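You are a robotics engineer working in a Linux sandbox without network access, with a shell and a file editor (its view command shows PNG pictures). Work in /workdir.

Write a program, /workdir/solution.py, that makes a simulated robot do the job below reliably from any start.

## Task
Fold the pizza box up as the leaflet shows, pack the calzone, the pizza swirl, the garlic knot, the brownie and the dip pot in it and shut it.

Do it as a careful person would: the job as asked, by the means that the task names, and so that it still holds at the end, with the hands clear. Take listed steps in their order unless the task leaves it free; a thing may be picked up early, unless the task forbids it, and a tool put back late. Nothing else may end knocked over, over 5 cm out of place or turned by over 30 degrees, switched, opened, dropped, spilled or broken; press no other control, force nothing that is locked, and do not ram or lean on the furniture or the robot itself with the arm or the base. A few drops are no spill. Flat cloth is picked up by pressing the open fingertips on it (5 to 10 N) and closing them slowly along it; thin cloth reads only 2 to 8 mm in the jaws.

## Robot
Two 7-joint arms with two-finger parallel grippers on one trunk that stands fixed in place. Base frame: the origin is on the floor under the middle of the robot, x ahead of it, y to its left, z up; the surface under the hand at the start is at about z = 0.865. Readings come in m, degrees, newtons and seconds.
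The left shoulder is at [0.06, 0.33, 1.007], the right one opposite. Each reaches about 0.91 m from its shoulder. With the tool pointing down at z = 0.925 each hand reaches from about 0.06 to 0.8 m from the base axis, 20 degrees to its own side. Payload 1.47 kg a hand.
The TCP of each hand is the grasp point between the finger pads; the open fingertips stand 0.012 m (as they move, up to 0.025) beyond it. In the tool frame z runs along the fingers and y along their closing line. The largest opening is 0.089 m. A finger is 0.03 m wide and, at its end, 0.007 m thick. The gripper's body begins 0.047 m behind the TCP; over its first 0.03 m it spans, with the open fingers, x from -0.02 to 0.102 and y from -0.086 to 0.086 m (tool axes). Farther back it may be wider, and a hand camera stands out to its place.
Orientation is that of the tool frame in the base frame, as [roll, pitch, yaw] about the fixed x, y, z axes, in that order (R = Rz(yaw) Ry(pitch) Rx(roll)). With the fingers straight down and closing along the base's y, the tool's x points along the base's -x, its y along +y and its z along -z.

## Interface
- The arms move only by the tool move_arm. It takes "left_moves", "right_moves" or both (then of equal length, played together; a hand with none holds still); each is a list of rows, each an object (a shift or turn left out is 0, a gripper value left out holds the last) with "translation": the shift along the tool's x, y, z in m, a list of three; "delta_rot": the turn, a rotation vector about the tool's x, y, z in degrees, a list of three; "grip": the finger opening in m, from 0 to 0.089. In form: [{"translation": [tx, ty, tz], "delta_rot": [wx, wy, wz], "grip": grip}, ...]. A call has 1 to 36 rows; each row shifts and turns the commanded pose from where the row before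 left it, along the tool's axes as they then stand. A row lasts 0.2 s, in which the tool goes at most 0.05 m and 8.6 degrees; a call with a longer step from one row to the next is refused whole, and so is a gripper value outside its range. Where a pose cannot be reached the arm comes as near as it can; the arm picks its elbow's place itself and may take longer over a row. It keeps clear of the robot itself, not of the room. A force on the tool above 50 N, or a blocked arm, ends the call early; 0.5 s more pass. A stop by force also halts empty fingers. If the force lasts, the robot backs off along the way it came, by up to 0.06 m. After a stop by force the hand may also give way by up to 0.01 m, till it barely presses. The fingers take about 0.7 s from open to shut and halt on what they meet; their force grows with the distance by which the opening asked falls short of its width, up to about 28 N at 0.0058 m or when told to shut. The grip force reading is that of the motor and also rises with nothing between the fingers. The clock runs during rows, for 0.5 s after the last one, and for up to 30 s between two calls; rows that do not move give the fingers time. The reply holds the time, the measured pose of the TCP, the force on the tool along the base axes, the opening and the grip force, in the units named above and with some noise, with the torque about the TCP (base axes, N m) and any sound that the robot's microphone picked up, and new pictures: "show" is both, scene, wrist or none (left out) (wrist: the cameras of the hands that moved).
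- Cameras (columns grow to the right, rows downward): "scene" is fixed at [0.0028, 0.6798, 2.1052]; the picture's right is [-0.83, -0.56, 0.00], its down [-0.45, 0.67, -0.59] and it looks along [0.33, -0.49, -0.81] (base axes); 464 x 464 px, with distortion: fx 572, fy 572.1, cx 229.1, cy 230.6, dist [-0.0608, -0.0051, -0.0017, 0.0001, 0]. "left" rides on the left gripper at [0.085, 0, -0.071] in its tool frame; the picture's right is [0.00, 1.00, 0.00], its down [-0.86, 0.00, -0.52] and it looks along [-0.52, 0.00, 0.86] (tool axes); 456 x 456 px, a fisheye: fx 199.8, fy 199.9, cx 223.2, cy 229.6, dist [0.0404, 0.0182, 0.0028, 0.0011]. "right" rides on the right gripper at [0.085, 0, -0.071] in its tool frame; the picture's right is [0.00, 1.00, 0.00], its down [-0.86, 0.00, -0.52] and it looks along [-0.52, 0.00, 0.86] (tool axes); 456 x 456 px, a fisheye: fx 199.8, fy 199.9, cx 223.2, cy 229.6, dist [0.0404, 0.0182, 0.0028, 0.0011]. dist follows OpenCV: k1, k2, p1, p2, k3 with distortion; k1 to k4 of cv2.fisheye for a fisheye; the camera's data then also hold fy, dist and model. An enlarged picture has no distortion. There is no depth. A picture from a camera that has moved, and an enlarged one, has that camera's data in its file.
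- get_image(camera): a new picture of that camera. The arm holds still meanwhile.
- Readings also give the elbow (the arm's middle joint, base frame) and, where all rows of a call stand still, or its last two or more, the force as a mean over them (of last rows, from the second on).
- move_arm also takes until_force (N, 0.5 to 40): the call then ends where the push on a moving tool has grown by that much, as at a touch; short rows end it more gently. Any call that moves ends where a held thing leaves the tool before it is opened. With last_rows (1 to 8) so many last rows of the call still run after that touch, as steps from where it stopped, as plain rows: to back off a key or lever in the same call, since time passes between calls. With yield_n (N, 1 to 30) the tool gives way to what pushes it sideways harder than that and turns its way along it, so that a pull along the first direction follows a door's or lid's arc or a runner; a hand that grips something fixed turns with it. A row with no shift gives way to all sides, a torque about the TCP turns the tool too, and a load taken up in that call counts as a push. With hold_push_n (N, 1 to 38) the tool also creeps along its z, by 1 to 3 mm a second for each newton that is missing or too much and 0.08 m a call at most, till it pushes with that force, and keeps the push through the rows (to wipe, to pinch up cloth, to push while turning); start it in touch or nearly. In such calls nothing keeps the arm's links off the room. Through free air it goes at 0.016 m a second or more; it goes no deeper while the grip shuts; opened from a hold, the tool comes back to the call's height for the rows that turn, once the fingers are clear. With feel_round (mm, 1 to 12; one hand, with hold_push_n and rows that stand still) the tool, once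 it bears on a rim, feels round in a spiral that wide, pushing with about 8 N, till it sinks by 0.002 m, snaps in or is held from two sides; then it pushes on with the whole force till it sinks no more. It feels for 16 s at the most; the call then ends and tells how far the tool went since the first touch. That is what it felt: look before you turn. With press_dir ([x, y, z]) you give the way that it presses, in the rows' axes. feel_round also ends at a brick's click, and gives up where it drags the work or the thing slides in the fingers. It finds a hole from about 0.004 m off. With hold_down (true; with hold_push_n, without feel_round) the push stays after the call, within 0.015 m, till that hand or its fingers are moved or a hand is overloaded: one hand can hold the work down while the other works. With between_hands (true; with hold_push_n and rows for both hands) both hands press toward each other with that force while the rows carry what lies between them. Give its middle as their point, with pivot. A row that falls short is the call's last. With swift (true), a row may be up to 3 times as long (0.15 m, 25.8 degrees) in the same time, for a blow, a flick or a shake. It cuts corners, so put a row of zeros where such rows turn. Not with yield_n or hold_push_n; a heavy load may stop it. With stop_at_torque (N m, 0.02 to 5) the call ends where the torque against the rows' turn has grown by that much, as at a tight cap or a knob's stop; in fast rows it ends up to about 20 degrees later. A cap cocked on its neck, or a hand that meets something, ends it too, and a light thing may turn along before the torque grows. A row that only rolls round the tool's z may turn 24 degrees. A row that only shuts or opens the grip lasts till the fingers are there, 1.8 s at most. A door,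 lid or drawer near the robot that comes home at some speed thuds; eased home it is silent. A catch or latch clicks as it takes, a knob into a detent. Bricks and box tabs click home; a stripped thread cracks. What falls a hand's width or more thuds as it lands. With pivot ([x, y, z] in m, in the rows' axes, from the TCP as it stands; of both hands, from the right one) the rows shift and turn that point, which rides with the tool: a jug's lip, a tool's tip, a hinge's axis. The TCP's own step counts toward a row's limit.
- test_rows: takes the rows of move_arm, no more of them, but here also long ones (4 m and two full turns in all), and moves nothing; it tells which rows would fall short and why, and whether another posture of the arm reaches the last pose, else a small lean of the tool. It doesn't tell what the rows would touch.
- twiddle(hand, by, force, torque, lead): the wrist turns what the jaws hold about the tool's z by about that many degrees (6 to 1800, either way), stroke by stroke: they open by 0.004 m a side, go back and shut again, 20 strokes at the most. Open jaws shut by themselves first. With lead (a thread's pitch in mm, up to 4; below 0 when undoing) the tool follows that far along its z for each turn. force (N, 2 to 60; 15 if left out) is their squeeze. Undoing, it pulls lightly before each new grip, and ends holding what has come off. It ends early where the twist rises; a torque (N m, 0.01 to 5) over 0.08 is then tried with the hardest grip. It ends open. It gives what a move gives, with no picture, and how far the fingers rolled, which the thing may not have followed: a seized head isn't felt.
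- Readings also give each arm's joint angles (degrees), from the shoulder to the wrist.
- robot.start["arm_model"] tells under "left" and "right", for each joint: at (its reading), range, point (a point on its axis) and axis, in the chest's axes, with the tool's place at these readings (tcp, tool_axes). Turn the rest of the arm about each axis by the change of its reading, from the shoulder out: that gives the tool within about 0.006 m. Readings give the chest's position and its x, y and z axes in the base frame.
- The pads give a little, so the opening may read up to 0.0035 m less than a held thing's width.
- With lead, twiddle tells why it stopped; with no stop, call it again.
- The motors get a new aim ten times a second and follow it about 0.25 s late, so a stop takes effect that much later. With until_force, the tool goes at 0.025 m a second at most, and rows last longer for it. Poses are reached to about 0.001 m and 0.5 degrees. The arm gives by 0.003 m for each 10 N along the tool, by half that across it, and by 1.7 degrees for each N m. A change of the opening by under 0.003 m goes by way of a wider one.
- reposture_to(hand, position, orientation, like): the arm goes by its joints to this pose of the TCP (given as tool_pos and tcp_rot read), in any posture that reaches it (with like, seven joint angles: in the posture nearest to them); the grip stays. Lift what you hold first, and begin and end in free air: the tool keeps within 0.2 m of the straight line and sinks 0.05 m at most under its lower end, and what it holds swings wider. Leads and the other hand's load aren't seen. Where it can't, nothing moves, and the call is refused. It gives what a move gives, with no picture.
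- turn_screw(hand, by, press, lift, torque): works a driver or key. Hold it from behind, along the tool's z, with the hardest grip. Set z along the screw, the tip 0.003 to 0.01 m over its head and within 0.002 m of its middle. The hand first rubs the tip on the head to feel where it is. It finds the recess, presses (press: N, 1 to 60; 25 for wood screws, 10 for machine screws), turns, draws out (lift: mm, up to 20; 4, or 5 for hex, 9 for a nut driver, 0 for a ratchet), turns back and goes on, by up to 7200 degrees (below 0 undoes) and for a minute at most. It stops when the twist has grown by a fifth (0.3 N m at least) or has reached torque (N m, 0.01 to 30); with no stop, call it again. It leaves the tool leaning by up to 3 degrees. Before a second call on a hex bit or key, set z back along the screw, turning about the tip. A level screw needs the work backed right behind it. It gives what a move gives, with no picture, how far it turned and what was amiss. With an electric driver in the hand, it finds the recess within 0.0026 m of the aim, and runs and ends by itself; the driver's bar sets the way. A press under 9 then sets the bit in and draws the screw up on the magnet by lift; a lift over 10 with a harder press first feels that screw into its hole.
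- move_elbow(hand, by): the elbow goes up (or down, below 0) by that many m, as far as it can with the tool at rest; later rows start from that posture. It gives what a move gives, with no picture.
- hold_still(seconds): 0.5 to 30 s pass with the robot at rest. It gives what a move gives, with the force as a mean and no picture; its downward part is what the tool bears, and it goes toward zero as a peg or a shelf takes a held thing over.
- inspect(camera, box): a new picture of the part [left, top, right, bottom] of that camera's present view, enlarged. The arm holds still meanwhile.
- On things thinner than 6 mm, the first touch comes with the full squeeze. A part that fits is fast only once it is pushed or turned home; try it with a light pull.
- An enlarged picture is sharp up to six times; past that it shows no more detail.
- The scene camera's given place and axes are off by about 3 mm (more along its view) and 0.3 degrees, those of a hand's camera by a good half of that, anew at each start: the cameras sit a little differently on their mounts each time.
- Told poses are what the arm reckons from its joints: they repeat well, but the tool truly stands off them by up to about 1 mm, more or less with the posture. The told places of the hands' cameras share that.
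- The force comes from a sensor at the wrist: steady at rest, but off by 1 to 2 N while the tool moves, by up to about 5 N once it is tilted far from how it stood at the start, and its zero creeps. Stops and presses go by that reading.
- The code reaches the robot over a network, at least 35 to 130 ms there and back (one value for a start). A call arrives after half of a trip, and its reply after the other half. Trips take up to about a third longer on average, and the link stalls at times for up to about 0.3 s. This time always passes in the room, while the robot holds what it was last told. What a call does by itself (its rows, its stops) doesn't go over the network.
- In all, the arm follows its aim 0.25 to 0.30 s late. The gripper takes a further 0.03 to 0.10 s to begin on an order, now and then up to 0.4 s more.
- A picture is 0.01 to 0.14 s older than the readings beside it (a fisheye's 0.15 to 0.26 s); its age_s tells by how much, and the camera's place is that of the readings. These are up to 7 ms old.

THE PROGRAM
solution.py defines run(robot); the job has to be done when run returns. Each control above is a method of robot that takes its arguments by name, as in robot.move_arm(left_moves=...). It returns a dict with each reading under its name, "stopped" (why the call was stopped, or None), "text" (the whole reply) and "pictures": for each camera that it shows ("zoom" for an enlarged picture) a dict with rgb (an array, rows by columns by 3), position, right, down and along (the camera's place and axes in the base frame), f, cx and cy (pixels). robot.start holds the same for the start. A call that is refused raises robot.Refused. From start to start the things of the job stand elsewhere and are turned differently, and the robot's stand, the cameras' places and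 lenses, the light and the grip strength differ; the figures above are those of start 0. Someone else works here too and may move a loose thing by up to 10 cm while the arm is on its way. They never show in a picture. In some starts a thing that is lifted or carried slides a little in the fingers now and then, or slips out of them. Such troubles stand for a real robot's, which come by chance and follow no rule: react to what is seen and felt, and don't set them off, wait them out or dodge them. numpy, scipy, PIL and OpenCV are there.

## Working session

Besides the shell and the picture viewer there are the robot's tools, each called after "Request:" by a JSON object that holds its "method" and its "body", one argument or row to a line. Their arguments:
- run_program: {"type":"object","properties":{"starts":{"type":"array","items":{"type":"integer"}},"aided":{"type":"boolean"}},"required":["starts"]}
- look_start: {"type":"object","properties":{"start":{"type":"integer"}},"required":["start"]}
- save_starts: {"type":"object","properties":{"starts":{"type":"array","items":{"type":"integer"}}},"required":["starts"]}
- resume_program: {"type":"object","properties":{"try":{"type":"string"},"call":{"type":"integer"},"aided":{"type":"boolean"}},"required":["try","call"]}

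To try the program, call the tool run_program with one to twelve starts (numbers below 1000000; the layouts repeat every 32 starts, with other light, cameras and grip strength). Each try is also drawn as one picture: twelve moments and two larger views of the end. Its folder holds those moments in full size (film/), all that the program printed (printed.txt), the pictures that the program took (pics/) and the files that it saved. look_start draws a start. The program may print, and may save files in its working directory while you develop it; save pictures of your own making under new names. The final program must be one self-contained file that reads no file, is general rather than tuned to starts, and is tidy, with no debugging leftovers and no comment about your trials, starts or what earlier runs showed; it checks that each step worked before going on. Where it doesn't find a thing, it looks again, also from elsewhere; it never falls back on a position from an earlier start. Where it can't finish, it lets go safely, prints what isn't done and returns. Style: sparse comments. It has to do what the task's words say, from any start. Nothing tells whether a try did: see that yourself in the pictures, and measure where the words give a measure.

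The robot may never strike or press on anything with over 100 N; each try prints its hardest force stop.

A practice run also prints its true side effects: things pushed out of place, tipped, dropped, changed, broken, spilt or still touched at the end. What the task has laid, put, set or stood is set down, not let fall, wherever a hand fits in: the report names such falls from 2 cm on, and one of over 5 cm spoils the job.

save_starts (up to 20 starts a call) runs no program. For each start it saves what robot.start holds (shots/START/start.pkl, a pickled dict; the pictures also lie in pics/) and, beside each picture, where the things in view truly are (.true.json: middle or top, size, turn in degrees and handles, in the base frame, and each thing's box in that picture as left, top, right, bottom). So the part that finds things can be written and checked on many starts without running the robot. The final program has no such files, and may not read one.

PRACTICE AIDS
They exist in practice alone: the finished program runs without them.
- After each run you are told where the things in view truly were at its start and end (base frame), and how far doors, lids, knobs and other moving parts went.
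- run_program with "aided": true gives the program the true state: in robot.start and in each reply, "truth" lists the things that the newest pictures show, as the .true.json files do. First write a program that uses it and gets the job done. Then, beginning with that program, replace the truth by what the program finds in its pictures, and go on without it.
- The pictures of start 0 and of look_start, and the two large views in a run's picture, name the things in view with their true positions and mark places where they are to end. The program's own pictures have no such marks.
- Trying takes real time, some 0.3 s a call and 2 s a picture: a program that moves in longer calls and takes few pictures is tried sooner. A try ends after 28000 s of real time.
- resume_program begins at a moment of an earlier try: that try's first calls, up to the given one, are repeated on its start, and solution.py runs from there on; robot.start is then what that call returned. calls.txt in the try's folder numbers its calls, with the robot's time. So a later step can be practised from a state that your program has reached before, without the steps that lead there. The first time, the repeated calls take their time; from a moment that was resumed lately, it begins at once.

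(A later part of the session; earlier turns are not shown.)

```bash
cd /workdir; ls runs | tail -15; grep "^END\|CHECK FAILED" runs/068*/log.txt | cut -c1-220 | head -90; ls runs/068_start135
```

```text
067_start121
067_start122
067_start123
068_start124
068_start125
068_start126
068_start127
068_start128
068_start129
068_start130
068_start131
068_start132
068_start133
068_start134
068_start135
runs/068_start124/log.txt:END {'calzone': ('(3,-2,14)', 0), 'pizza swirl': ('(55,-36,12)', 0), 'garlic knot': ('(-47,-36,14)', 0), 'brownie': ('(-48,36,13)', 0), 'dip pot': ('(54,37,14)', 0)} {'Ls': 90, 'Rs': 90, 'LF': 9
runs/068_start125/log.txt:   CHECK FAILED
runs/068_start125/log.txt:END {'calzone': ('(1,2,14)', 0), 'pizza swirl': ('(53,-36,12)', 0), 'garlic knot': ('(-45,-37,14)', 0), 'brownie': ('(-44,35,13)', 0), 'dip pot': ('(56,36,14)', 0)} {'Ls': 90, 'Rs': 90, 'LF': 90
runs/068_start126/log.txt:END {'calzone': ('(3,3,14)', 0), 'pizza swirl': ('(56,-32,12)', 0), 'garlic knot': ('(-45,-33,14)', 0), 'brownie': ('(-47,38,13)', 0), 'dip pot': ('(53,38,14)', 0)} {'Ls': 89, 'Rs': 90, 'LF': 90
runs/068_start127/log.txt:   CHECK FAILED
runs/068_start127/log.txt:   CHECK FAILED
runs/068_start127/log.txt:END {'calzone': ('(4,-2,14)', 0), 'pizza swirl': ('(53,-37,12)', 0), 'garlic knot': ('(-46,-38,14)', 0), 'brownie': ('(-45,35,13)', 0), 'dip pot': ('(55,36,14)', 0)} {'Ls': 90, 'Rs': 91, 'LF': 9
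runs/068_start128/log.txt:   CHECK FAILED
runs/068_start128/log.txt:END {'calzone': ('(2,-1,14)', 0), 'pizza swirl': ('(54,-38,12)', 0), 'garlic knot': ('(-48,-36,14)', 0), 'brownie': ('(-47,35,13)', 0), 'dip pot': ('(53,34,14)', 0)} {'Ls': 90, 'Rs': 92, 'LF': 9
runs/068_start129/log.txt:END {'calzone': ('(3,0,14)', 0), 'pizza swirl': ('(54,-38,12)', 0), 'garlic knot': ('(-45,-38,14)', 0), 'brownie': ('(-45,34,13)', 0), 'dip pot': ('(56,35,14)', 0)} {'Ls': 90, 'Rs': 92, 'LF': 90
runs/068_start130/log.txt:END {'calzone': ('(3,2,14)', 0), 'pizza swirl': ('(54,-37,12)', 0), 'garlic knot': ('(-45,-36,14)', 0), 'brownie': ('(-43,37,13)', 0), 'dip pot': ('(56,35,14)', 0)} {'Ls': 90, 'Rs': 91, 'LF': 90
runs/068_start131/log.txt:END {'calzone': ('(4,2,14)', 0), 'pizza swirl': ('(54,-35,12)', 0), 'garlic knot': ('(-44,-37,14)', 0), 'brownie': ('(-44,35,13)', 0), 'dip pot': ('(56,37,14)', 0)} {'Ls': 90, 'Rs': 92, 'LF': 90
runs/068_start132/log.txt:   CHECK FAILED
runs/068_start132/log.txt:END {'calzone': ('(4,1,14)', 0), 'pizza swirl': ('(55,-35,12)', 0), 'garlic knot': ('(-46,-35,14)', 0), 'brownie': ('(-46,36,13)', 0), 'dip pot': ('(55,37,14)', 0)} {'Ls': 90, 'Rs': 91, 'LF': 90
runs/068_start133/log.txt:   CHECK FAILED
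runs/068_start133/log.txt:END {'calzone': ('(3,2,14)', 0), 'pizza swirl': ('(54,-35,12)', 0), 'garlic knot': ('(-44,-35,14)', 0), 'brownie': ('(-45,36,13)', 0), 'dip pot': ('(55,37,14)', 0)} {'Ls': 90, 'Rs': 90, 'LF': 90
runs/068_start134/log.txt:END {'calzone': ('(4,-2,14)', 0), 'pizza swirl': ('(57,-35,12)', 0), 'garlic knot': ('(-46,-36,14)', 0), 'brownie': ('(-48,36,13)', 0), 'dip pot': ('(54,36,14)', 0)} {'Ls': 91, 'Rs': 90, 'LF': 9
runs/068_start135/log.txt:   CHECK FAILED
runs/068_start135/log.txt:   CHECK FAILED
runs/068_start135/log.txt:   CHECK FAILED
runs/068_start135/log.txt:   CHECK FAILED
runs/068_start135/log.txt:   CHECK FAILED
runs/068_start135/log.txt:   CHECK FAILED
calls.txt
film
film.png
joints.pkl
log.txt
look007.pkl
look020.pkl
look027.pkl
look039.pkl
look052.pkl
look065.pkl
look072.pkl
look077.pkl
look091.pkl
look103.pkl
look115.pkl
look122.pkl
look137.pkl
look268.pkl
look286.pkl
look323.pkl
look342.pkl
look360.pkl
look397.pkl
look415.pkl
look433.pkl
look470.pkl
look488.pkl
look506.pkl
look543.pkl
look561.pkl
look579.pkl
pics
printed.txt
solution.py
spy140.pkl
spy143.pkl
spy145.pkl
spy163.pkl
spy168.pkl
spy170.pkl
spy186.pkl
spy191.pkl
spy193.pkl
spy208.pkl
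spy212.pkl
spy214.pkl
spy229.pkl
spy232.pkl
spy234.pkl
spy250.pkl
spy252.pkl
spy254.pkl
spy256.pkl
spy258.pkl
spy271.pkl
spy273.pkl
spy275.pkl
spy277.pkl
spy289.pkl
spy291.pkl
spy293.pkl
spy295.pkl
spy305.pkl
spy308.pkl
spy310.pkl
spy312.pkl
spy314.pkl
spy326.pkl
spy328.pkl
spy330.pkl
spy332.pkl
spy345.pkl
spy347.pkl
spy349.pkl
spy351.pkl
spy363.pkl
spy365.pkl
spy367.pkl
spy369.pkl
spy379.pkl
spy382.pkl
spy384.pkl
spy386.pkl
spy388.pkl
spy400.pkl
spy402.pkl
spy404.pkl
spy406.pkl
spy418.pkl
spy420.pkl
spy422.pkl
spy424.pkl
spy436.pkl
spy438.pkl
spy440.pkl
spy442.pkl
spy452.pkl
spy455.pkl
spy457.pkl
spy459.pkl
spy461.pkl
spy473.pkl
spy475.pkl
spy477.pkl
spy479.pkl
spy491.pkl
spy493.pkl
spy495.pkl
spy497.pkl
spy509.pkl
spy511.pkl
spy513.pkl
spy515.pkl
spy525.pkl
spy528.pkl
spy530.pkl
spy532.pkl
spy534.pkl
spy546.pkl
spy548.pkl
spy550.pkl
spy552.pkl
spy564.pkl
spy566.pkl
spy568.pkl
spy570.pkl
spy582.pkl
spy584.pkl
spy586.pkl
spy588.pkl
spy598.pkl
things.pkl
```

```bash
cd /workdir; cat src/e_job.py
```

```text
# ---------------------------------------------------------------- the job

GRIP_HEIGHT = 3
SLOTS = {'calzone': (4, 0), 'pizza swirl': (55, -36), 'garlic knot': (-45, -36), 'brownie': (-45, 36), 'dip pot': (55, 36)}


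def sided(hand, lean_x=0, lean_out=0):
    """Jaws closing along X, the camera on the hand's own side."""
    return 270 * hand, lean_x, lean_out * hand


def lid_point(angle, along, above, y):
    """A point of the lid while it stands in line with the back wall."""
    return 91.6 + along * cos(angle) - above * sin(angle), y, 1.5 + along * sin(angle) + above * cos(angle)


class Job:
    def __init__(self, robot):
        self.robot, self.arms = robot, Arms(robot)
        self.angles, self.views, self.food, self.white = {}, [], {}, {}
        self.mounts, self.missing = {hand: np.zeros(6) for hand in ARM}, list(FOODS)

    @contextmanager
    def guarded(self):
        """Where a move is stopped or refused, let go and carry on with what follows."""
        try:
            yield
        except (Failed, self.robot.Refused) as trouble:
            print(trouble)
            self.let_go()

    def let_go(self):
        """Open whatever is pinched, take both hands up and away from the lid, and turn a flipped wrist back."""
        arms = self.arms
        for hand in ARM:
            arms.settle(hand)
            flipped = arms.read(hand, 'joint angles')[5] < 0
            with suppress(Failed, self.robot.Refused):
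                if arms.gap(hand) > 1.2 and self.holds(hand):
                    arms.insist(hand, [arms.aims[hand]._replace(gap=arms.gap(hand) + 16, rows=4)])
                arms.insist(hand, [arms.rise(hand, 260 if flipped else 150)])
                (x, y, _), aim = arms.tip(hand), arms.aims[hand]
                if x > 40 and abs(y) < 150:
                    arms.insist(hand, [aim._replace(tcp=aim.tcp + rot(Z, arms.frame[2]) @ Y * (170 * hand - y))])
            if flipped:
                arms.unwind(hand, 0)

    # Looking

    def view(self, hand):
        arms, picture = self.arms, self.robot.get_image(camera=ARM[hand])['pictures'][ARM[hand]]
        view = View(picture, [(*arms.tool(h), arms.gap(h)) for h in ARM], self.white[hand])
        view.mount(self.mounts[hand], arms.tool(hand)[1])
        return view

    def stand_back(self, x=20, height=165):
        arms = self.arms
        arms.move({hand: arms.over(hand, At((x, 115 * hand, height), sided(hand, 0, 4)), height) for hand in ARM})
        for hand in ARM:
            arms.unwind(hand)

    def look(self, *hinges, options=({},), x=20, height=165):
        """Find the box anew with both hand cameras.

        It measures the hinges (name, least, most), and takes the likeliest of the sets of angles in options.
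        """
        known = set(PANELS).difference(*[(name, *CARRIES.get(name, ())) for name, _, _ in hinges])

        def fit(option, span):
            angles = {**self.angles, **option}
            pose = fit_pose(self.views, angles, self.arms.frame, span, span / 4, known)[0]
            for name, low, high in hinges:
                angles[name] = fit_hinge(self.views, angles, pose, name, low, high)
            return (*fit_pose(self.views, angles, pose, 3, 1), angles)

        for more, span in ((0, 14), (0, 130), (60, 200)):
            if span != 130:
                self.stand_back(x, height + more)
                self.views = [self.view(hand) for hand in ARM]
            pose, match, angles = max((fit(option, span) for option in options), key=lambda found: found[1])
            if match > .42:
                self.arms.frame, self.angles = pose, angles
                return match
        raise Failed('the box is not to be seen')

    def survey(self):
        """Find the flat box, the table's edges and what else is on it, and calibrate the hand cameras on the box."""
        arms = self.arms

        def fitted():
            return [(hand, view, arms.tool(hand)[1], fit_pose([view], {}, arms.frame)[0]) for hand, view in zip(ARM, self.views)]

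        for hand in ARM:
            self.white[hand] = View(self.robot.start['pictures'][ARM[hand]]).white
            if arms.read(hand, 'joint angles')[6] > 0:
                arms.unwind(hand)
        self.views = [self.view(hand) for hand in ARM]
        arms.frame = fit_pose(self.views[1:], {}, vec(480, -180, 0), 200, 45)[0]
        for _ in range(4):
            before, shots = arms.frame, fitted()
            self.look()
            shots += fitted()
            if np.abs(arms.frame - before).max() < 9:
                break
            arms.move({hand: [At((0, 125 * hand, 180), (180 * hand, 0, 4 * hand))] for hand in ARM})
            self.views = [self.view(hand) for hand in ARM]
        arms.frame, self.mounts = calibrate(shots)
        lane = find_lane([view for _, view, _, _ in shots], arms.frame)
        if lane is None:
            raise Failed("the table's edge is not to be seen")
        self.front_edge, self.right_edge, self.things = lane
        arms.elbow_room = max(115, -185 - self.right_edge)
        return True

    # Folding

    def hold_and_reach(self, worker, start, hold_x, force, bias=0):
        """The other hand pins the card down at hold_x while the worker goes to its start."""
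        arms, holder = self.arms, -worker
        pin = [At((hold_x, 36 * holder, z), sided(holder, 0, 22), floor=6, rows=rows) for z, rows in ((24, 1), (0, 3))]
        arms.move({holder: arms.over(holder, pin[0], 100) + pin[1:], worker: arms.over(worker, start, 100)})
        arms.press(holder, force, (0, bias * worker))

    def crease(self, hand, name, x, push, top, dip, hold_x):
        """Catch a flat panel by its edge, turn it over past upright, and let it spring back."""
        arms, (hinge, edge) = self.arms, np.percentile(np.abs(PANELS[name][3])[:, 1], (0, 100))
        width, standing = edge - hinge, self.angles.get(name, 0)
        far = np.linalg.norm((to_world(arms.frame, (x, hand * edge, 0)) - shoulder(hand))[:2])

        def at(out, z, rows=1):
            return At((x, hand * (hinge + out), z), sided(hand, np.interp(far, (690, 780), (-6, -28))), 0, NARROW_SIDE, rows)

        def face(angle):
            r = width - 7
            return r * cos(angle) + 1.5 * sin(angle), 1.5 + r * sin(angle) - 1.5 * cos(angle)

        def catch(r):
            arms.go(hand, at(width + 7, 6, 3))
            idle = arms.read(hand, 'force')
            for _ in range(3):
                arms.go(hand, at(width + 7, -4), until_force=3, step=2)
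                z = arms.tip(hand, NARROW_SIDE)[2]
                if z < 3:
                    break
            else:
                if hand == LEFT:
                    arms.go(hand, at(width + 7, 80))
                    self.slide(arms.frame - (0, 20, 0))
                raise Failed('something lies under the finger')
            arms.go(hand, at(r, z, 8), *[at(r * cos(a), z + r * sin(a), 2) for a in range(6, 61, 6)])
            if standing > 20 or np.linalg.norm(arms.read(hand, 'force') - idle) > 5:
                return True
            arms.go(hand, at(width + 7, 50, 2))
            return False

        self.hold_and_reach(hand, at(width + 7, 20), hold_x, 28, .15)
        if standing > 50:
            z = .55 * width
        elif any(catch(width - push - more) for more in (0, 3, 5)):
            z = arms.tip(hand, NARROW_SIDE)[2] - 2.5
        else:
            return
        out, down = face(top)
        arms.go(hand, at(15, z, 3), at(6, z + 1, 2), *[at(*face(a), 2) for a in [*range(100, top, 10), top]],
                at(out + .2 * dip, down - dip, 4))
        arms.wait(8)
        arms.go(hand, *[at(*face(a), 2) for a in range(top, 60, -10)], at(24, 70))

    def raise_side(self, hand):
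        name, ears = f'{ARM[hand]} side', [f'{ARM[hand]} {end} ear' for end in ('front', 'back')]
        with self.guarded():
            self.crease(hand, name, -10, 10, 150, 17, -10)
        self.angles.update({name: 92, **{ear: -37 for ear in ears}})
        self.look((name, 0, 120), *[(ear, -60, 20) for ear in ears])
        return self.angles[name] > 80

    def slide(self, target):
        """Carry the box over the table by its right side wall."""
        arms, start = self.arms, self.arms.frame.copy()
        lean = np.interp(max(start[0], target[0]), (440, 560), (8, -8))

        def there():
            return (np.abs(target - arms.frame - (0, 5, 0)) < (14, 10, 3)).all()

        def at(z, gap, rows=3):
            return At((0, -86.5, z), (-180, lean, 0), gap, rows=rows, rigid=True)

        if there():
            return True
        arms.move({RIGHT: arms.over(RIGHT, at(70, 36), 120), LEFT: [At((-30, 230, 200), sided(LEFT, 0, 10))]})
        arms.go(RIGHT, at(26, 36), at(26, 0, 4))
        if arms.gap(RIGHT) > 1.2:
            way = []
            for share in np.linspace(0, 1, 13):
                arms.frame = start + (target - start) * (share ** 1.5, share ** .7, share ** .7)
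                way.append(at(27, 0, 2).resolve(RIGHT, arms.frame))
            arms.go(RIGHT, *way, at(26, 0, 2))
        arms.go(RIGHT, at(26, 36, 4), at(80, 36))
        self.look()
        return there()

    def fold_ear(self, hand, end, hold):
        arms = self.arms

        def at(out, inward, lean=20, z=15, rows=2):
            return At((end * (88.2 + out), hand * (86.5 - inward), z), sided(hand, -6 * end, lean), rows=rows, floor=6)

        if hold:
            self.hold_and_reach(hand, at(48, -64), 0, 15)
        else:
            arms.go(hand, *arms.over(hand, at(48, -64), 70))
        arms.go(hand, at(48, -40), at(51, -20), at(51, 0), at(45, 16), at(34, 27), at(18, 35), at(0, 42, 5),
                at(-18, 44, 5, 11), at(-27, 31, 5, 11, 3))
        arms.wait(4 if end > 0 else 1.5)
        arms.go(hand, at(-20, 45, 5), at(25, 45, 5, rows=3), at(25, 45, 5, 70))

    def fold_ears(self, hand):
        ears = {f'{ARM[hand]} back ear': 1, f'{ARM[hand]} front ear': -1}
        with self.guarded():
            for turn, end in enumerate(end for ear, end in ears.items() if self.angles[ear] <= 70):
                self.fold_ear(hand, end, turn == 0)
        self.angles.update(dict.fromkeys(ears, 88))
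        self.look((f'{ARM[hand]} side', 70, 110), *[(ear, -50, 130) for ear in ears])
        return all(self.angles[ear] > 70 for ear in ears)

    def square_sides(self):
        arms = self.arms

        def at(hand, y, z, rows=1):
            return At((-40, hand * y, z), sided(hand, -6), 0, NARROW_SIDE, rows)

        arms.move({hand: arms.over(hand, at(hand, 108, 36), 80) for hand in ARM})
        arms.move({hand: [at(hand, 86.5, 36, 8), at(hand, 86.5, 36), at(hand, 104, 36, 6), at(hand, 104, 80)] for hand in ARM})
        sides = [f'{side} side' for side in ARM.values()]
        self.look(*[(side, 70, 110) for side in sides], *[(f'{side} front ear', 60, 120) for side in ARM.values()])
        return all(self.angles[side] > 86 for side in sides)

    def roll_front(self):
        arms, hand, y = self.arms, LEFT, 18

        def back(x, z, rows):
            return At((x, y, z), sided(hand, -10, 16), 0, (0, 13.3 * hand, -20), rows)

        def tip(x, z, rows=2):
            return At((x, y, z), sided(hand, 0, 12), 0, (0, 6.5 * hand, 0), rows)

        def jaw(x, z, gap, lean=0, finger=1):
            return At((x, y, z), sided(hand, lean, 10), gap, (0, finger * hand * gap / 2, 0), 3)

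        def over_wall(x, z, gap=0, rows=3):
            return At((x, y, z), sided(hand, 0, 8), gap, rows=rows)

        standing = self.angles.get('front', 0)
        if standing < 25:
            self.hold_and_reach(hand, back(-208, 30, 1), 60, 22)
            arc = [back(-91.6 - 95.5 * cos(a), 1.5 + 95.5 * sin(a), 2) for a in (4, 8, 12, *range(16, 47, 6), 54, 62, 70)]
            arms.go(hand, back(-202, 1.5, 3), back(-187, 1.5, 6), *arc)
            arms.go(hand, tip(-110, 80), tip(-94, 84, 3),
                    *[tip(-88 + 37 * sin(a) - 3 * cos(a), 51 + 36 * cos(a)) for a in range(15, 91, 15)])
            arms.insist(hand, [jaw(-52, 51, gap, 8) for gap in (0, 25, 52)] + [jaw(-52, 50, 52, -22), jaw(-52, 42, 50, -22)])
        elif standing < 80:
            self.hold_and_reach(hand, jaw(-145, 70, 85, -30, -1), 60, 22)
            arms.insist(hand, [jaw(*pose, -1) for pose in (
                (-140, 30, 85, -30), (-112, 38, 85, -30), (-92, 42, 85, -30),
                (-92, 42, 50, -28), (-92, 32, 45, -22), (-93, 22, 45, -22))])
        else:
            self.hold_and_reach(hand, over_wall(-86, 70, 36), 60, 22)
            arms.insist(hand, [over_wall(-86, 13, 36, 6)])
        if standing < 80:
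            arms.insist(hand, [jaw(*pose) for pose in (
                (-53, 32, 48, -22), (-57, 23, 42, -16), (-63, 16, 33, -7),
                (-66, 12, 29), (-70, 12, 24), (-74, 13, 20), (-79, 14, 15), (-84, 15, 10), (-88, 15, 0))])
        if arms.gap(hand) > 10.5 or standing > 80:
            arms.insist(hand, [over_wall(-87, 13, max(22, arms.gap(hand)), 4), over_wall(-88, 15, 0, 5)])
        jammed, wide = arms.gap(hand) > 18, arms.gap(hand) + 21
        arms.insist(hand, [over_wall(-88, 15, wide, 6), over_wall(-88, 70, wide)])
        if not jammed:
            arms.insist(hand, [over_wall(-86, 70, 0, 4), over_wall(-86, 60)])
            arms.go(hand, over_wall(-86, 40, rows=1), until_force=15)

    def fold_front(self):
        clicks = self.arms.clicks
        with self.guarded():
            self.roll_front()
        stages = (89, 84, 95), (53, 42, 70), (53, 53, 35), (42, 30, 66), (32, 42, 28), (20, 20, 20), (10, 10, 10), (0, 0, 0)
        self.look(options=[dict(zip(('front', 'rim', 'inner'), stage)) for stage in stages])
        return self.angles['front'] == 89 and self.arms.clicks > clicks

    def fold_wing(self, hand):
        name = f'{ARM[hand]} wing'
        with self.guarded():
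            self.crease(hand, name, 202, 13, 166, 0, 195)
        self.angles[name] = 94
        self.look((name, 0, 120), x=110)
        return self.angles[name] > 89

    def crease_lid(self):
        """The right hand lifts the lid by its wing; the left one then turns the flap in."""
        arms, rest, bent = self.arms, self.angles.get('back', 0), self.angles.get('flap', 0)
        lean, slant = np.interp(arms.frame[0], (435, 540), (14, -4)), self.angles['right wing'] - 90

        def wing(angle, gap=0, above=22, rows=2):
            att = attitude_of(rot(Y, -angle) @ attitude(-180, lean, slant), RIGHT)
            return At(lid_point(angle, 115, above, above * sin(slant) - 82.2), att, gap, rows=rows, rigid=True)

        def flap(angle, y=52, gap=0, rows=2):
            point = lid_point(88, 220.4, 0, y) + 30 * vec(cos(88 + angle), 0, sin(88 + angle))
            return At(point, (272 - angle, 0, 85), gap, rows=rows, rigid=True)

        self.hold_and_reach(RIGHT, wing(rest, 30, 60), 10, 20)
        # With the elbow off to the inside, the lift would lead the wrist through its straight pose.
        arms.unwind(RIGHT, 5)
        arms.go(RIGHT, wing(rest, 30, 60), wing(rest, 30, rows=3), wing(rest, rows=4))
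< truncated lines 315-338 >
...25)
        ahead, aside = (self.things - (x, 0)).T
        free = [aside[(ahead > first) & (ahead < last)].min(initial=np.inf) - room for first, last, room in needs]
        return self.slide(vec(x, min(max(-175, self.right_edge + 200), *free), 0))

    # Packing

    def spy(self, hand, middle, support=BOARD, span=150):
        """Note the food that a hand's camera shows round a point of the base frame."""
        view = self.view(hand)
        window = (max(middle[0] - span, self.front_edge - 10), min(middle[0] + span, self.front_edge + 330),
                  middle[1] - span, middle[1] + span)
        found = find_food(view, window, support, self.food)
        self.food.update(found)
        return view, found

    def search(self, name):
        arms = self.arms
        self.park(RIGHT)
        lane_end = self.things[:, 1].min(initial=arms.frame[1] + 400)
        for y in (lane_end + 170, arms.frame[1] + 30, lane_end + 340, lane_end + 40):
            spot = vec(self.front_edge + 50, y, TABLE + 185)
            arms.go(LEFT, arms.rise(LEFT, 150), At(to_local(arms.frame, spot), (180, 0, 0), 80))
            if name in self.spy(LEFT, spot + 100 * X, span=260)[1]:
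                return
        raise Failed(f'the {name} is not to be seen')

    def park(self, hand, beyond=0):
        spot = (-10, -235, 200) if hand == RIGHT else (-60, max(beyond, 0) + 310, 220)
        if np.linalg.norm(self.arms.tip(hand) - spot) > 60:
            self.arms.go(hand, self.arms.rise(hand, 150), At(spot, (180 * hand, 0, 0), 60))

    def grasp(self, hand, name, edge=()):
        """The attitude, its yaw near 180, at which the fingers have the most room beside a food."""
        frame, food = self.arms.frame, FOODS[name]
        middle = to_local(frame, self.food[name].point)
        outside = np.sign(np.abs(middle[:2]).max() - 87)
        others = [to_local(frame, seen.point) for other, seen in self.food.items() if other != name]
        period = 180 if food.length > food.width else 90 if food.shape > 2 else 15
        first = (self.food[name].yaw - frame[2]) % period if period > 15 else 0

        def merit(yaw):
            pads = [middle + rot(Z, yaw) @ vec(x, y * (food.width / 2 + 14), 0) for x in (-12, 12) for y in (-1, 1)]
            gaps = [np.linalg.norm((pad - other)[:2]) - 30 for pad in pads for other in others]
            gaps += [outside * (np.abs(pad[:2]).max() - 87) - 9 for pad in pads]
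            gaps += [np.linalg.norm((edge - pad)[:, :2], axis=1).min() - 7 for pad in pads if len(edge)]
            return min(*gaps, 5) - abs(yaw - 180) / 30

        return max(90 + (np.arange(first, 180, period) - 90) % 180, key=merit) - 360 * (hand == RIGHT), 0, 0

    def aim_at(self, hand, name):
        """Look from straight above and from over the jaws, till both agree.

        Gives the food's foot, and the points of the board's edge if it lies beside that.
        """
        arms, food = self.arms, FOODS[name]
        for _ in range(4):
            rough = to_local(arms.frame, self.food[name].point)
            arms.go(hand, arms.rise(hand, 90), At((*rough[:2], 105), self.grasp(hand, name), food.width + 30, (85, 0, 0)))
            above, first = self.spy(hand, self.food[name].point)
            if name not in first:
                break
            rough = to_local(arms.frame, first[name].point)
            arms.go(hand, At((*rough[:2], 72), self.grasp(hand, name), food.width + 30))
            aslant, second = self.spy(hand, first[name].point, span=90)
            if name in second:
                point, miss = crossing(above.eye, first[name].point, aslant.eye, second[name].point)
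                height = point[2] - TABLE - food.height
                turned = (first[name].yaw - second[name].yaw + 45) % 90 - 45 if food.shape > 2 else 0
                if miss < 5 and -15 < height < 30 and abs(turned) < 15:
                    self.food.update(first)
                    on_board, board = board_round(above, food, first[name])
                    support = CARD if np.abs(rough[:2]).max() < 87 else BOARD * on_board
                    middle = at_height(above.eye, point, max(support, height - 5) + food.height)
                    return to_local(arms.frame, middle) - food.height * Z, () if support else to_local(arms.frame, board)
        self.food.pop(name)
        return None

    def holds(self, hand):
        """Whether the fingers squeeze something; a weak reading is taken again."""
        forces = [self.arms.read(hand, 'finger_force')]
        while len(forces) < 3 and np.mean(forces) < .8:
            self.arms.wait(.5)
            forces.append(self.arms.read(hand, 'finger_force'))
        return np.mean(forces) > .35

    def pick(self, hand, name, foot, att, edge):
        """Close on a food no harder than it takes to lift it. Gives its foot as felt, and the fingers' gap."""
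        arms, food = self.arms, FOODS[name]
        wide = food.width + 13

        def at(z, gap, rows=2):
            return At(foot + z * Z, att, gap, rows=rows)

        arms.go(hand, at(72 - foot[2], wide, 1), at(30 if np.abs(foot[:2]).max() > 150 else 56, wide))
        if arms.go(hand, at(1.5, wide), until_force=3, step=4):
            higher = arms.tip(hand)[2] - foot[2]
            if higher > 9:
                if len(edge) and higher < BOARD + 4:
                    # A finger stands on the board's edge: push the food clear with it.
                    across = rot(Z, att[0]) @ Y
                    arms.go(hand, at(higher + 1.5, wide))
                    foot = foot - 32 * across * np.sign((edge.mean(0) - foot) @ across)
                    arms.go(hand, at(higher + 1.5, wide), until_force=4, step=4)
                arms.insist(hand, [arms.rise(hand, 65)])
                return None
            foot = foot + higher * Z
        for gap in food.width - food.squeeze - vec(0, 2):
            arms.close(hand, at(GRIP_HEIGHT, gap, 1))
            if self.holds(hand):
                return foot, gap
            arms.insist(hand, [at(GRIP_HEIGHT + 1, wide)])
        arms.go(hand, at(65, wide))
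        return None

    def pack(self, name):
        arms, food = self.arms, FOODS[name]
        if name not in self.food:
            self.search(name)
        slot, start = vec(*SLOTS[name], CARD), to_local(arms.frame, self.food[name].point)
        hand = min(ARM, key=lambda h: max(650, *[np.linalg.norm((to_world(arms.frame, p) - shoulder(h))[:2]) - 15 * h
                                                 for p in (start, slot)]) - h)
        self.park(-hand, start[1])
        arms.go(hand, arms.rise(hand, 125))
        arms.unwind(hand)
        aimed = self.aim_at(hand, name)
        if not aimed:
            return False
        foot, edge = aimed
        att = self.grasp(hand, name, edge)
        held = self.pick(hand, name, foot, att, edge)
        if not held:
            return False
        foot, gap = held
        turned = sided(hand) if food.length > food.width else (180 * hand, 0, 0)

        def at(point, z, att=turned, rows=1):
            aim = At((*point[:2], z + GRIP_HEIGHT), att, gap, rows=rows).resolve(hand, arms.frame, arms.elbow_room)
            return aim._replace(gap=None)

        def carry(*way, **options):
            arms.go(hand, *way, **options)
            return self.holds(hand)

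        gate = slot + (foot - slot) * min(1, (135 - slot[1]) / max(foot[1] - slot[1], 1e-6))
        try:
            kept = carry(at(foot, foot[2] + 10, att, rows=3)) and carry(at(foot, 41, att), at(gate, 41), step=28)
            if kept and np.abs(foot[:2]).max() > 100:
                self.glance(hand)
                arms.insist(hand, [at(gate, 55, rows=2), at(slot, 55)], step=25)
            kept = kept and carry(at(slot, 30, rows=2))
        finally:
            self.set_down(hand, CARD + GRIP_HEIGHT - .5, food.width + 7)
        self.food.pop(name)
        return name in self.packed(hand) and kept

    def set_down(self, hand, lowest, gap):
        """Lower the fingertips till something bears them or they are that low, open, and rise."""
        arms = self.arms

        def at(z, gap=None, rows=1):
            aim = arms.aims[hand]
            return Aim(aim.tcp + (z - arms.tip(hand)[2]) * Z, aim.att, gap, rows)

        arms.go(hand, at(lowest), until_force=3, step=4)
        z = arms.tip(hand)[2]
        arms.insist(hand, [at(z + 1, gap, 4), at(max(z + 30, 75), gap, 4)])

    def glance(self, hand):
        """How far one camera, from where it is, sees the box off its place. A large shift is taken over."""
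        views = [self.view(hand)]
        pose, match = fit_pose(views, self.angles, self.arms.frame, 6, 2)
        if match < .4:
            farther = fit_pose(views, self.angles, self.arms.frame, 130, 32)
            if farther[1] >= .4:
                pose, match = farther
        if match < .3:
            raise Failed('the box is not where it was')
        shift = np.abs(pose - self.arms.frame).max()
        if match >= .4 and shift > 8:
            self.arms.frame = pose
        return shift

    def packed(self, hand):
        """The foods that lie in the box, where neither the flap nor the wings will meet them."""
        arms, names, above = self.arms, [], At((-70, 0, 125), (180 * hand, 0, 0), 80)
        arms.go(hand, arms.rise(hand, 110), above)
        if self.glance(hand) > 5:
            self.look_at_open_box()
            self.park(-hand)
            arms.go(hand, above)
        for name, seen in self.spy(hand, arms.frame, CARD)[1].items():
            food, (x, y, _) = FOODS[name], to_local(arms.frame, seen.point)
            half = np.abs(rot(Z, seen.yaw - arms.frame[2])[:2, :2]) @ (food.length - food.width, 0) / 2 + food.width / 2
            if x - half[0] > -74 and x + half[0] < 96 and abs(y) + half[1] < 77:
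                names.append(name)
        return names

    def pack_all(self):
        """Pack what is missing and count it. A food that can't be picked waits till the others are out of its way."""
        for name in self.missing:
            self.attempt(lambda: self.pack(name), 4)
        hand = min(ARM, key=lambda h: np.linalg.norm(self.arms.tip(h)))
        self.park(-hand)
        self.food.clear()
        packed = self.packed(hand)
        self.missing = [name for name in FOODS if name not in packed]
        if self.missing:
            print('Not in the box yet:', ', '.join(self.missing))
        return not self.missing

    # Shutting

    def shut_lid(self):
        """The right hand draws the lid over; the left one holds the box and then tucks the flap in."""
        arms, y = self.arms, -30

        def wall(z, gap, rows=3):
            return At((-88.2, 25 + .47 * z, z), (90, 0, 25), gap, rows=rows, rigid=True)

        def hook(angle, out=0):
            point = vec(*lid_point(angle, 220.4, -1.5, y)) + out * X
            return At(point, (-180, -8 * (90 - angle) / 60, -10), 0, (-15.2, 0, -18), 2)

        def top(angle, along, rows=2):
            point = 91.6 - along * cos(angle) + 1.5 * sin(angle), y, 50.2 + along * sin(angle) + 1.5 * cos(angle)
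            return At(point, (-180, 0, -12), 0, NARROW_SIDE, rows)

        def stop(x, z):
            return At((x, 0, z), (0, -25, 0), 70, NARROW_SIDE, 3)

        def tuck(x, z):
            return At((x, 20, z), (0, -10, 20), 0, NARROW_SIDE, 3)

        rest, ready = int(self.angles['back']), At((-150, 40, 80), (0, -15, 15), 70)
        if rest + self.angles['lid'] < 125:
            behind = [At((x, -170, 200), (-180, 0, -10)) for x in (20, 290)] if rest > 35 else [hook(75, 60)]
            rest = min(rest, 35)
            arms.move({LEFT: arms.over(LEFT, wall(80, 22), 130), RIGHT: [arms.rise(RIGHT, 200), *behind]})
            arms.go(LEFT, wall(32, 22), wall(32, 0))
            arms.go(RIGHT, *arms.over(RIGHT, hook(rest, 25), 200), *[hook(a) for a in np.linspace(rest, 86, 8)], top(88, 140))
            arms.wait(3)
            arms.go(RIGHT, *[top(t, 140, 1) for t in (98, 108, 118)])
            arms.insist(LEFT, [wall(32, 22), wall(75, 22), ready])
        else:
            arms.move({LEFT: arms.over(LEFT, ready, 200), RIGHT: arms.over(RIGHT, top(118, 140), 200)})
        arms.go(LEFT, stop(-110, 35), stop(-93.5, 35))
        try:
            arms.go(RIGHT, *[top(t, 140, 1) for t in (108, 98)], top(85, 110), top(70, 105), top(60, 100))
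            if arms.go(RIGHT, top(50, 95), top(42, 90), top(36, 85), top(30, 80), until_force=12):
                raise Failed('the lid catches on something')
            arms.go(RIGHT, top(25, 65, 3), top(20, 50, 3))
        finally:
            arms.go(LEFT, stop(-122, 40), tuck(-125, 80))
        arms.go(LEFT, tuck(-108, 80), tuck(-104, 78), tuck(-97, 71), tuck(-88, 63), tuck(-76, 57))
        arms.go(RIGHT, top(24, 70, 3), *[top(t, 80, 3) for t in (18, 12, 6)], top(2, 80))
        arms.go(LEFT, tuck(-110, 62), tuck(-130, 120))
        arms.go(RIGHT, top(-1.5, 80, 3))
        arms.wait(6)
        arms.go(RIGHT, top(10, 80, 6), top(40, 95, 3))

    def close_box(self):
        with self.guarded():
            self.shut_lid()
        with suppress(Failed):
            self.look(options=[dict(back=88, lid=93.5, flap=86)], height=200)
            if ring_shows(self.views, self.angles, self.arms.frame):
                return True
        self.look(('lid', -10, 100), options=[dict(back=back, flap=50) for back in range(30, 91, 10)], height=200)
        return False

    # The whole job

    def attempt(self, step, tries=5):
        upset = False
        for _ in range(tries):
            with self.guarded():
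                if upset:
                    self.look(height=200)
                upset = True
                if step():
                    return True
                upset = False
        return False

    def steps(self):
        return [
            ('raise the right side', lambda: self.raise_side(RIGHT)),
            ('make room on the left', lambda: self.shift(485, 40, (-170, 170, 180), (170, 360, 135))),
            ('raise the left side', lambda: self.raise_side(LEFT)),
            ('turn the left ears in', lambda: self.fold_ears(LEFT)),
            ('turn the right ears in', lambda: self.fold_ears(RIGHT)),
            ("bring the front wall to the table's edge",
             lambda: self.shift(min(435, self.front_edge + 160), 40, (-200, 360, 120), (175, 225, 170))),
            ('square the sides', self.square_sides),
            ('roll the front wall over', self.fold_front),
            ('crease the right wing', lambda: self.fold_wing(RIGHT)),
            ('crease the left wing', lambda: self.fold_wing(LEFT)),
            ('slide the box onto the table',
             lambda: self.shift(480 if self.arms.elbow_room < 140 else 435, 108, (-110, 360, 115))),
            ('raise the lid and turn its flap in', self.raise_lid),
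            ('pack the food', self.pack_all),
            ('shut the lid', self.close_box),
        ]
```

```bash
cd /workdir; awk '/^== *16|STEP 16|step 16/{f=1} f' runs/068_start135/log.txt | head -5; cat st; echo; ./st 068_start135 16 120 | cut -c1-230 | head -120
```

```text
== 16 pack the dip pot
#230 t543 L(-70,0,125)a(181,0,0)F(0,0,0)g80f0.1 box(2,1,1) dip(9,375,23) wall84
#231 t546 L(-77,374,105)a(181,0,0)F(0,0,0)g77f0.0 box(2,1,1) dip(9,375,23) wall83
SPY 232 dip0.96(0,0)
#233 t548 L(10,374,72)a(181,0,0)F(0,0,0)g77f0.1 box(2,1,1) dip(9,375,23) wall83
#!/bin/bash
# ./st run_start step [lines] [width] : log from a step on
grep -v ^STATE /workdir/runs/$1/log.txt | awk "/^== $2 /{p=1} p" | cut -c1-${4:-190} | head -${3:-40}

== 16 pack the dip pot
#230 t543 L(-70,0,125)a(181,0,0)F(0,0,0)g80f0.1 box(2,1,1) dip(9,375,23) wall84
#231 t546 L(-77,374,105)a(181,0,0)F(0,0,0)g77f0.0 box(2,1,1) dip(9,375,23) wall83
SPY 232 dip0.96(0,0)
#233 t548 L(10,374,72)a(181,0,0)F(0,0,0)g77f0.1 box(2,1,1) dip(9,375,23) wall83
SPY 234 dip0.92(0,0)
AIM (array([  9.1, 374.2,  12. ]), 0)
#235 t549 L(10,374,42)a(181,0,0)F(0,0,0)g60f0.0 box(2,1,1) dip(9,375,23) wall83
#236 t552 L(9,374,14)a(181,0,0)F(0,0,0)g60f0.1 box(2,1,1) dip(9,375,23) wall83
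#237 t553 L(9,374,15)a(181,0,0)F(0,0,0)g46f7.9 box(2,1,1) dip(9,374,24) wall83
#238 t554 L(9,374,15)a(181,0,0)F(0,0,0)g46f7.4 R(-9,-235,199)a(-179,0,0)F(0,0,0)g60f0.1 box(2,1,1) dip(9,374,24) wall83
#239 t556 L(9,374,15)a(181,0,0)F(0,0,0)g46f8.0 R(-9,-235,199)a(-179,0,0)F(0,0,-1)g60f0.1 box(2,1,1) dip(9,374,24) wall83
#240 t557 L(9,374,26)a(181,0,0)F(0,0,0)g46f7.8 box(2,1,1) dip(9,374,34) wall83
#241 t559 L(42,134,44)a(181,0,0)F(0,0,0)g46f8.1 box(2,1,1) dip(42,134,52) wall85
GLANCE 6 [1.9 0.4 0.1] 0.62
#243 t562 L(55,36,58)a(181,0,0)F(0,0,0)g43f0.1 box(2,1,1) dip(63,68,24)t76 wall84 !! stopped in row 6 (left hand): the held thing left the tool
#244 t563 L(55,36,58)a(181,0,0)F(0,0,0)g43f0.0 box(2,1,1) dip(63,68,24)t76 wall84
#245 t564 L(56,35,40)a(181,0,0)F(-1,0,10)g44f1.4 box(3,1,1) dip(65,70,24)t76 wall84
#246 t565 L(56,35,40)a(181,0,0)F(0,0,2)g43f0.1 box(3,1,1) dip(65,71,24)t76 wall84 !! touch 
#247 t568 L(55,36,75)a(181,0,0)F(0,0,0)g54f0.0 box(4,6,2) dip(64,77,24)t76 wall84
#248 t569 L(-70,2,126)a(182,0,0)F(0,1,0)g80f0.1 box(4,6,2) dip(64,77,24)t76 wall84
GLANCE 6 [3.4 4.9 1.6] 0.58
SPY 250 bro0.98(2,-1) gar0.96(1,1) cal0.92(-2,0) piz0.91(0,0)
   CHECK FAILED
== 16 pack the dip pot
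#251 t574 L(-131,426,186)a(182,0,0)F(0,0,0)g80f0.0 box(4,6,2) dip(64,77,24)t76 wall84
SPY 252
#253 t578 L(-143,33,184)a(181,0,0)F(0,0,0)g80f0.0 box(4,6,2) dip(64,77,24)t76 wall83
SPY 254 gar0.92(-1,3) bro0.88(0,-2) cal0.85(-6,0) piz0.65(-7,2)
#255 t582 L(-129,594,183)a(181,0,0)F(0,0,0)g80f0.0 box(4,6,2) dip(64,77,24)t76 wall84
SPY 256
#257 t585 L(-135,293,184)a(182,0,0)F(0,0,0)g80f0.0 box(4,6,2) dip(64,77,24)t76 wall84
SPY 258 bro0.79(1,6)
the dip pot is not to be seen
#259 t587 L(-135,294,184)a(182,0,0)F(0,0,0)g80f0.1 R(-9,-235,199)a(-179,0,0)F(0,0,0)g60f0.0 box(4,6,2) dip(64,77,24)t76 wall84
#260 t588 L(-135,294,184)a(182,0,0)F(0,0,0)g80f0.1 R(-9,-235,199)a(-179,0,0)F(0,0,0)g60f0.0 box(4,6,2) dip(64,77,24)t76 wall84
#261 t590 L(-135,294,184)a(182,0,0)F(0,0,0)g80f0.2 box(4,6,2) dip(64,77,24)t76 wall84
#262 t591 L(-135,294,184)a(182,0,0)F(0,0,0)g80f0.0 R(-9,-235,199)a(-179,0,0)F(0,0,0)g60f0.1 box(4,6,2) dip(64,77,24)t76 wall84
#263 t592 L(-135,294,184)a(182,0,0)F(0,0,0)g80f0.1 R(-9,-235,199)a(-179,0,0)F(0,0,0)g60f0.0 box(4,6,2) dip(64,77,24)t76 wall84
#264 t594 R(-9,-236,200)a(-179,0,0)F(0,0,0)g60f0.1 box(4,6,2) dip(64,77,24)t76 wall82
#265 t597 L(20,115,200)a(271,0,4)F(0,0,0)g0f22.4 R(20,-117,200)a(-269,0,-4)F(0,0,0)g0f22.1 box(4,6,2) dip(64,77,24)t76
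#266 t599 L(19,115,200)a(271,0,4)F(0,0,0)g0f22.6 R(20,-117,200)a(-269,0,-4)F(0,0,0)g0f22.7 box(4,6,2) dip(64,77,24)t76 REPOSTURE (5,-15,0,113,0,83,94)(5,-16,1,113,4,82,94)
LOOK 268 [ 434.6 -147.6    2.9] m0.55 err [-1.4  0.4 -0.1] 
== 16 pack the dip pot
#269 t603 R(-10,-235,199)a(-177,0,0)F(0,0,-1)g60f0.0 box(1,0,0) dip(63,70,24)t76
#270 t607 L(-124,421,185)a(183,0,0)F(0,0,0)g80f0.2 box(1,0,0) dip(63,70,24)t76
SPY 271
#272 t610 L(-144,38,187)a(183,0,0)F(0,0,0)g80f0.1 box(1,0,0) dip(63,70,24)t76
SPY 273 gar0.91(0,3) bro0.86(0,-1) cal0.84(-5,1) piz0.72(-7,3)
#274 t615 L(-116,592,184)a(183,0,0)F(0,0,0)g80f0.0 box(1,0,0) dip(63,70,24)t76
SPY 275
#276 t618 L(-131,291,185)a(183,0,0)F(0,0,0)g80f0.2 box(1,0,0) dip(63,70,24)t76
SPY 277 bro0.66(1,6) cal0.47(-8,9)
the dip pot is not to be seen
#278 t620 L(-131,292,185)a(183,0,0)F(0,0,0)g80f0.0 R(-10,-235,200)a(-177,0,0)F(0,0,0)g60f0.0 box(1,0,0) dip(63,70,24)t76
#279 t621 L(-131,292,185)a(183,0,0)F(0,0,0)g80f0.0 R(-10,-235,200)a(-177,0,0)F(0,0,0)g60f0.1 box(1,0,0) dip(63,70,24)t76
#280 t622 L(-131,292,185)a(183,0,0)F(0,0,0)g80f0.1 box(1,0,0) dip(63,70,24)t76
#281 t623 L(-131,292,185)a(183,0,0)F(0,0,0)g80f0.2 R(-10,-235,200)a(-177,0,0)F(0,0,0)g60f0.2 box(1,0,0) dip(63,70,24)t76
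#282 t624 L(-131,292,185)a(183,0,0)F(0,0,0)g80f0.1 R(-10,-235,200)a(-177,0,0)F(0,0,0)g60f0.1 box(1,0,0) dip(63,70,24)t76
#283 t625 R(-10,-235,200)a(-177,0,0)F(0,0,0)g60f0.2 box(1,0,0) dip(63,70,24)t76
#284 t628 L(20,116,201)a(273,0,4)F(0,0,0)g0f23.0 R(20,-114,200)a(-267,0,-4)F(0,0,0)g0f18.4 box(1,0,0) dip(63,70,24)t76
LOOK 286 [ 434.1 -147.6    2.8] m0.54 err [-1.9  0.4 -0.2] 
== 16 pack the dip pot
#287 t633 R(-10,-235,200)a(-177,0,0)F(0,0,0)g60f0.1 box(2,0,0) dip(63,70,24)t76
#288 t636 L(-125,421,185)a(183,0,0)F(0,0,0)g80f0.0 box(2,0,0) dip(63,70,24)t76
SPY 289
#290 t641 L(-142,38,187)a(183,0,0)F(0,1,0)g80f0.0 box(2,0,0) dip(63,70,24)t76
SPY 291 gar0.93(-1,3) cal0.85(-5,1) piz0.82(-6,2) bro0.78(0,-1)
#292 t645 L(-115,590,185)a(182,0,0)F(0,0,0)g80f0.0 box(2,0,0) dip(63,70,24)t76
SPY 293
#294 t649 L(-130,291,185)a(182,0,0)F(0,0,0)g80f0.0 box(2,0,0) dip(63,70,24)t76
SPY 295 bro0.66(0,7) cal0.50(-8,10)
the dip pot is not to be seen
#296 t651 L(-130,291,185)a(182,0,0)F(0,0,0)g80f0.1 R(-10,-235,200)a(-177,0,0)F(0,0,0)g60f0.1 box(2,0,0) dip(63,70,24)t76
#297 t652 L(-130,291,185)a(182,0,0)F(0,0,0)g80f0.1 R(-10,-235,200)a(-177,0,0)F(0,0,0)g60f0.0 box(2,0,0) dip(63,70,24)t76
#298 t653 L(-130,291,185)a(182,0,0)F(0,0,0)g80f0.1 box(2,0,0) dip(63,70,24)t76
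#299 t654 L(-130,291,185)a(182,0,0)F(0,0,0)g80f0.2 R(-10,-235,200)a(-177,0,0)F(0,0,0)g60f0.2 box(2,0,0) dip(63,70,24)t76
#300 t655 L(-130,291,185)a(182,0,0)F(0,0,0)g80f0.1 R(-10,-235,200)a(-177,0,0)F(0,0,0)g60f0.0 box(2,0,0) dip(63,70,24)t76
#301 t656 R(-10,-235,200)a(-177,0,0)F(0,0,0)g60f0.0 box(2,0,0) dip(63,70,24)t76
#302 t658 L(-60,310,220)a(182,0,0)F(0,0,0)g60f0.1 box(2,0,0) dip(63,70,24)t76
#303 t660 R(-71,0,125)a(-177,0,0)F(0,0,0)g80f0.1 box(2,0,0) dip(63,70,24)t76
GLANCE 6 [ 1.5 -0.8  0.4] 0.60
SPY 305 bro0.77(0,-2) gar0.74(-1,0) piz0.74(-1,-1) cal0.70(-3,-1)
Not in the box yet: dip pot
   CHECK FAILED
== 17 pack the food
== 16 pack the dip pot
#306 t663 R(-10,-236,200)a(-177,0,0)F(0,0,0)g60f0.1 box(2,0,0) dip(63,70,24)t76
#307 t664 L(-126,420,184)a(183,0,0)F(0,0,0)g80f0.0 box(2,0,0) dip(63,70,24)t76
SPY 308
#309 t669 L(-143,38,186)a(183,0,0)F(0,0,0)g80f0.0 box(2,0,0) dip(63,70,24)t76
SPY 310 gar0.93(-1,3) cal0.86(-6,1) bro0.84(0,-1) piz0.80(-7,3)
#311 t674 L(-117,590,185)a(183,0,0)F(0,0,0)g80f0.0 box(2,0,0) dip(63,70,24)t76
SPY 312
#313 t678 L(-132,291,185)a(183,0,0)F(0,0,0)g80f0.2 box(2,0,0) dip(63,70,24)t76
SPY 314 bro0.74(-1,6) cal0.50(-8,10)
the dip pot is not to be seen
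#315 t680 L(-132,291,185)a(183,0,0)F(0,0,0)g80f0.1 R(-10,-236,201)a(-177,0,0)F(0,0,0)g60f0.0 box(2,0,0) dip(63,70,24)t76
#316 t681 L(-132,291,185)a(183,0,0)F(0,0,0)g80f0.0 R(-10,-236,201)a(-177,0,0)F(0,0,0)g60f0.0 box(2,0,0) dip(63,70,24)t76
#317 t683 L(-132,291,185)a(183,0,0)F(0,0,0)g80f0.1 box(2,0,0) dip(63,70,24)t76
#318 t684 L(-132,291,185)a(183,0,0)F(0,0,0)g80f0.0 R(-10,-236,201)a(-177,0,0)F(0,0,0)g60f0.1 box(2,0,0) dip(63,70,24)t76
#319 t685 L(-132,291,185)a(183,0,0)F(0,0,0)g80f0.0 R(-10,-236,201)a(-177,0,0)F(0,0,0)g60f0.0 box(2,0,0) dip(63,70,24)t76
#320 t686 R(-10,-236,201)a(-177,0,0)F(0,0,0)g60f0.1 box(2,0,0) dip(63,70,24)t76
#321 t690 L(21,116,199)a(273,0,4)F(0,0,0)g0f20.4 R(20,-115,200)a(-267,0,-4)F(0,0,0)g0f20.6 box(2,0,0) dip(63,70,24)t76
LOOK 323 [ 435.  -147.6    2.9] m0.54 err [-1.   0.4 -0.1] 
== 16 pack the dip pot
#324 t694 R(-10,-235,199)a(-177,0,0)F(0,0,0)g60f0.0 box(1,0,0) dip(63,70,24)t76
#325 t697 L(-124,421,185)a(183,0,0)F(0,0,0)g80f0.2 box(1,0,0) dip(63,70,24)t76
SPY 326
#327 t702 L(-143,38,186)a(183,0,0)F(0,0,0)g80f0.1 box(1,0,0) dip(63,70,24)t76
SPY 328 gar0.93(-1,4) cal0.84(-5,1) bro0.83(-1,-1) piz0.76(-6,3)
#329 t707 L(-115,591,185)a(183,0,0)F(0,0,0)g80f0.2 box(1,0,0) dip(63,70,24)t76
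SPY 330
#331 t711 L(-131,292,185)a(183,0,0)F(0,0,0)g80f0.0 box(1,0,0) dip(63,70,24)t76
SPY 332 bro0.67(0,7) cal0.52(-8,11)
the dip pot is not to be seen
#333 t713 L(-131,292,185)a(183,0,0)F(0,0,0)g80f0.1 R(-10,-235,199)a(-177,0,0)F(0,0,0)g60f0.1 box(1,0,0) dip(63,70,24)t76
#334 t714 L(-131,292,185)a(183,0,0)F(0,0,0)g80f0.1 R(-10,-235,199)a(-177,0,0)F(0,0,0)g60f0.0 box(1,0,0) dip(63,70,24)t76
#335 t714 L(-131,292,185)a(183,0,0)F(0,0,0)g80f0.1 box(1,0,0) dip(63,70,24)t76
#336 t716 L(-131,292,185)a(183,0,0)F(0,0,0)g80f0.1 R(-10,-235,199)a(-177,0,0)F(0,0,0)g60f0.0 box(1,0,0) dip(63,70,24)t76
```

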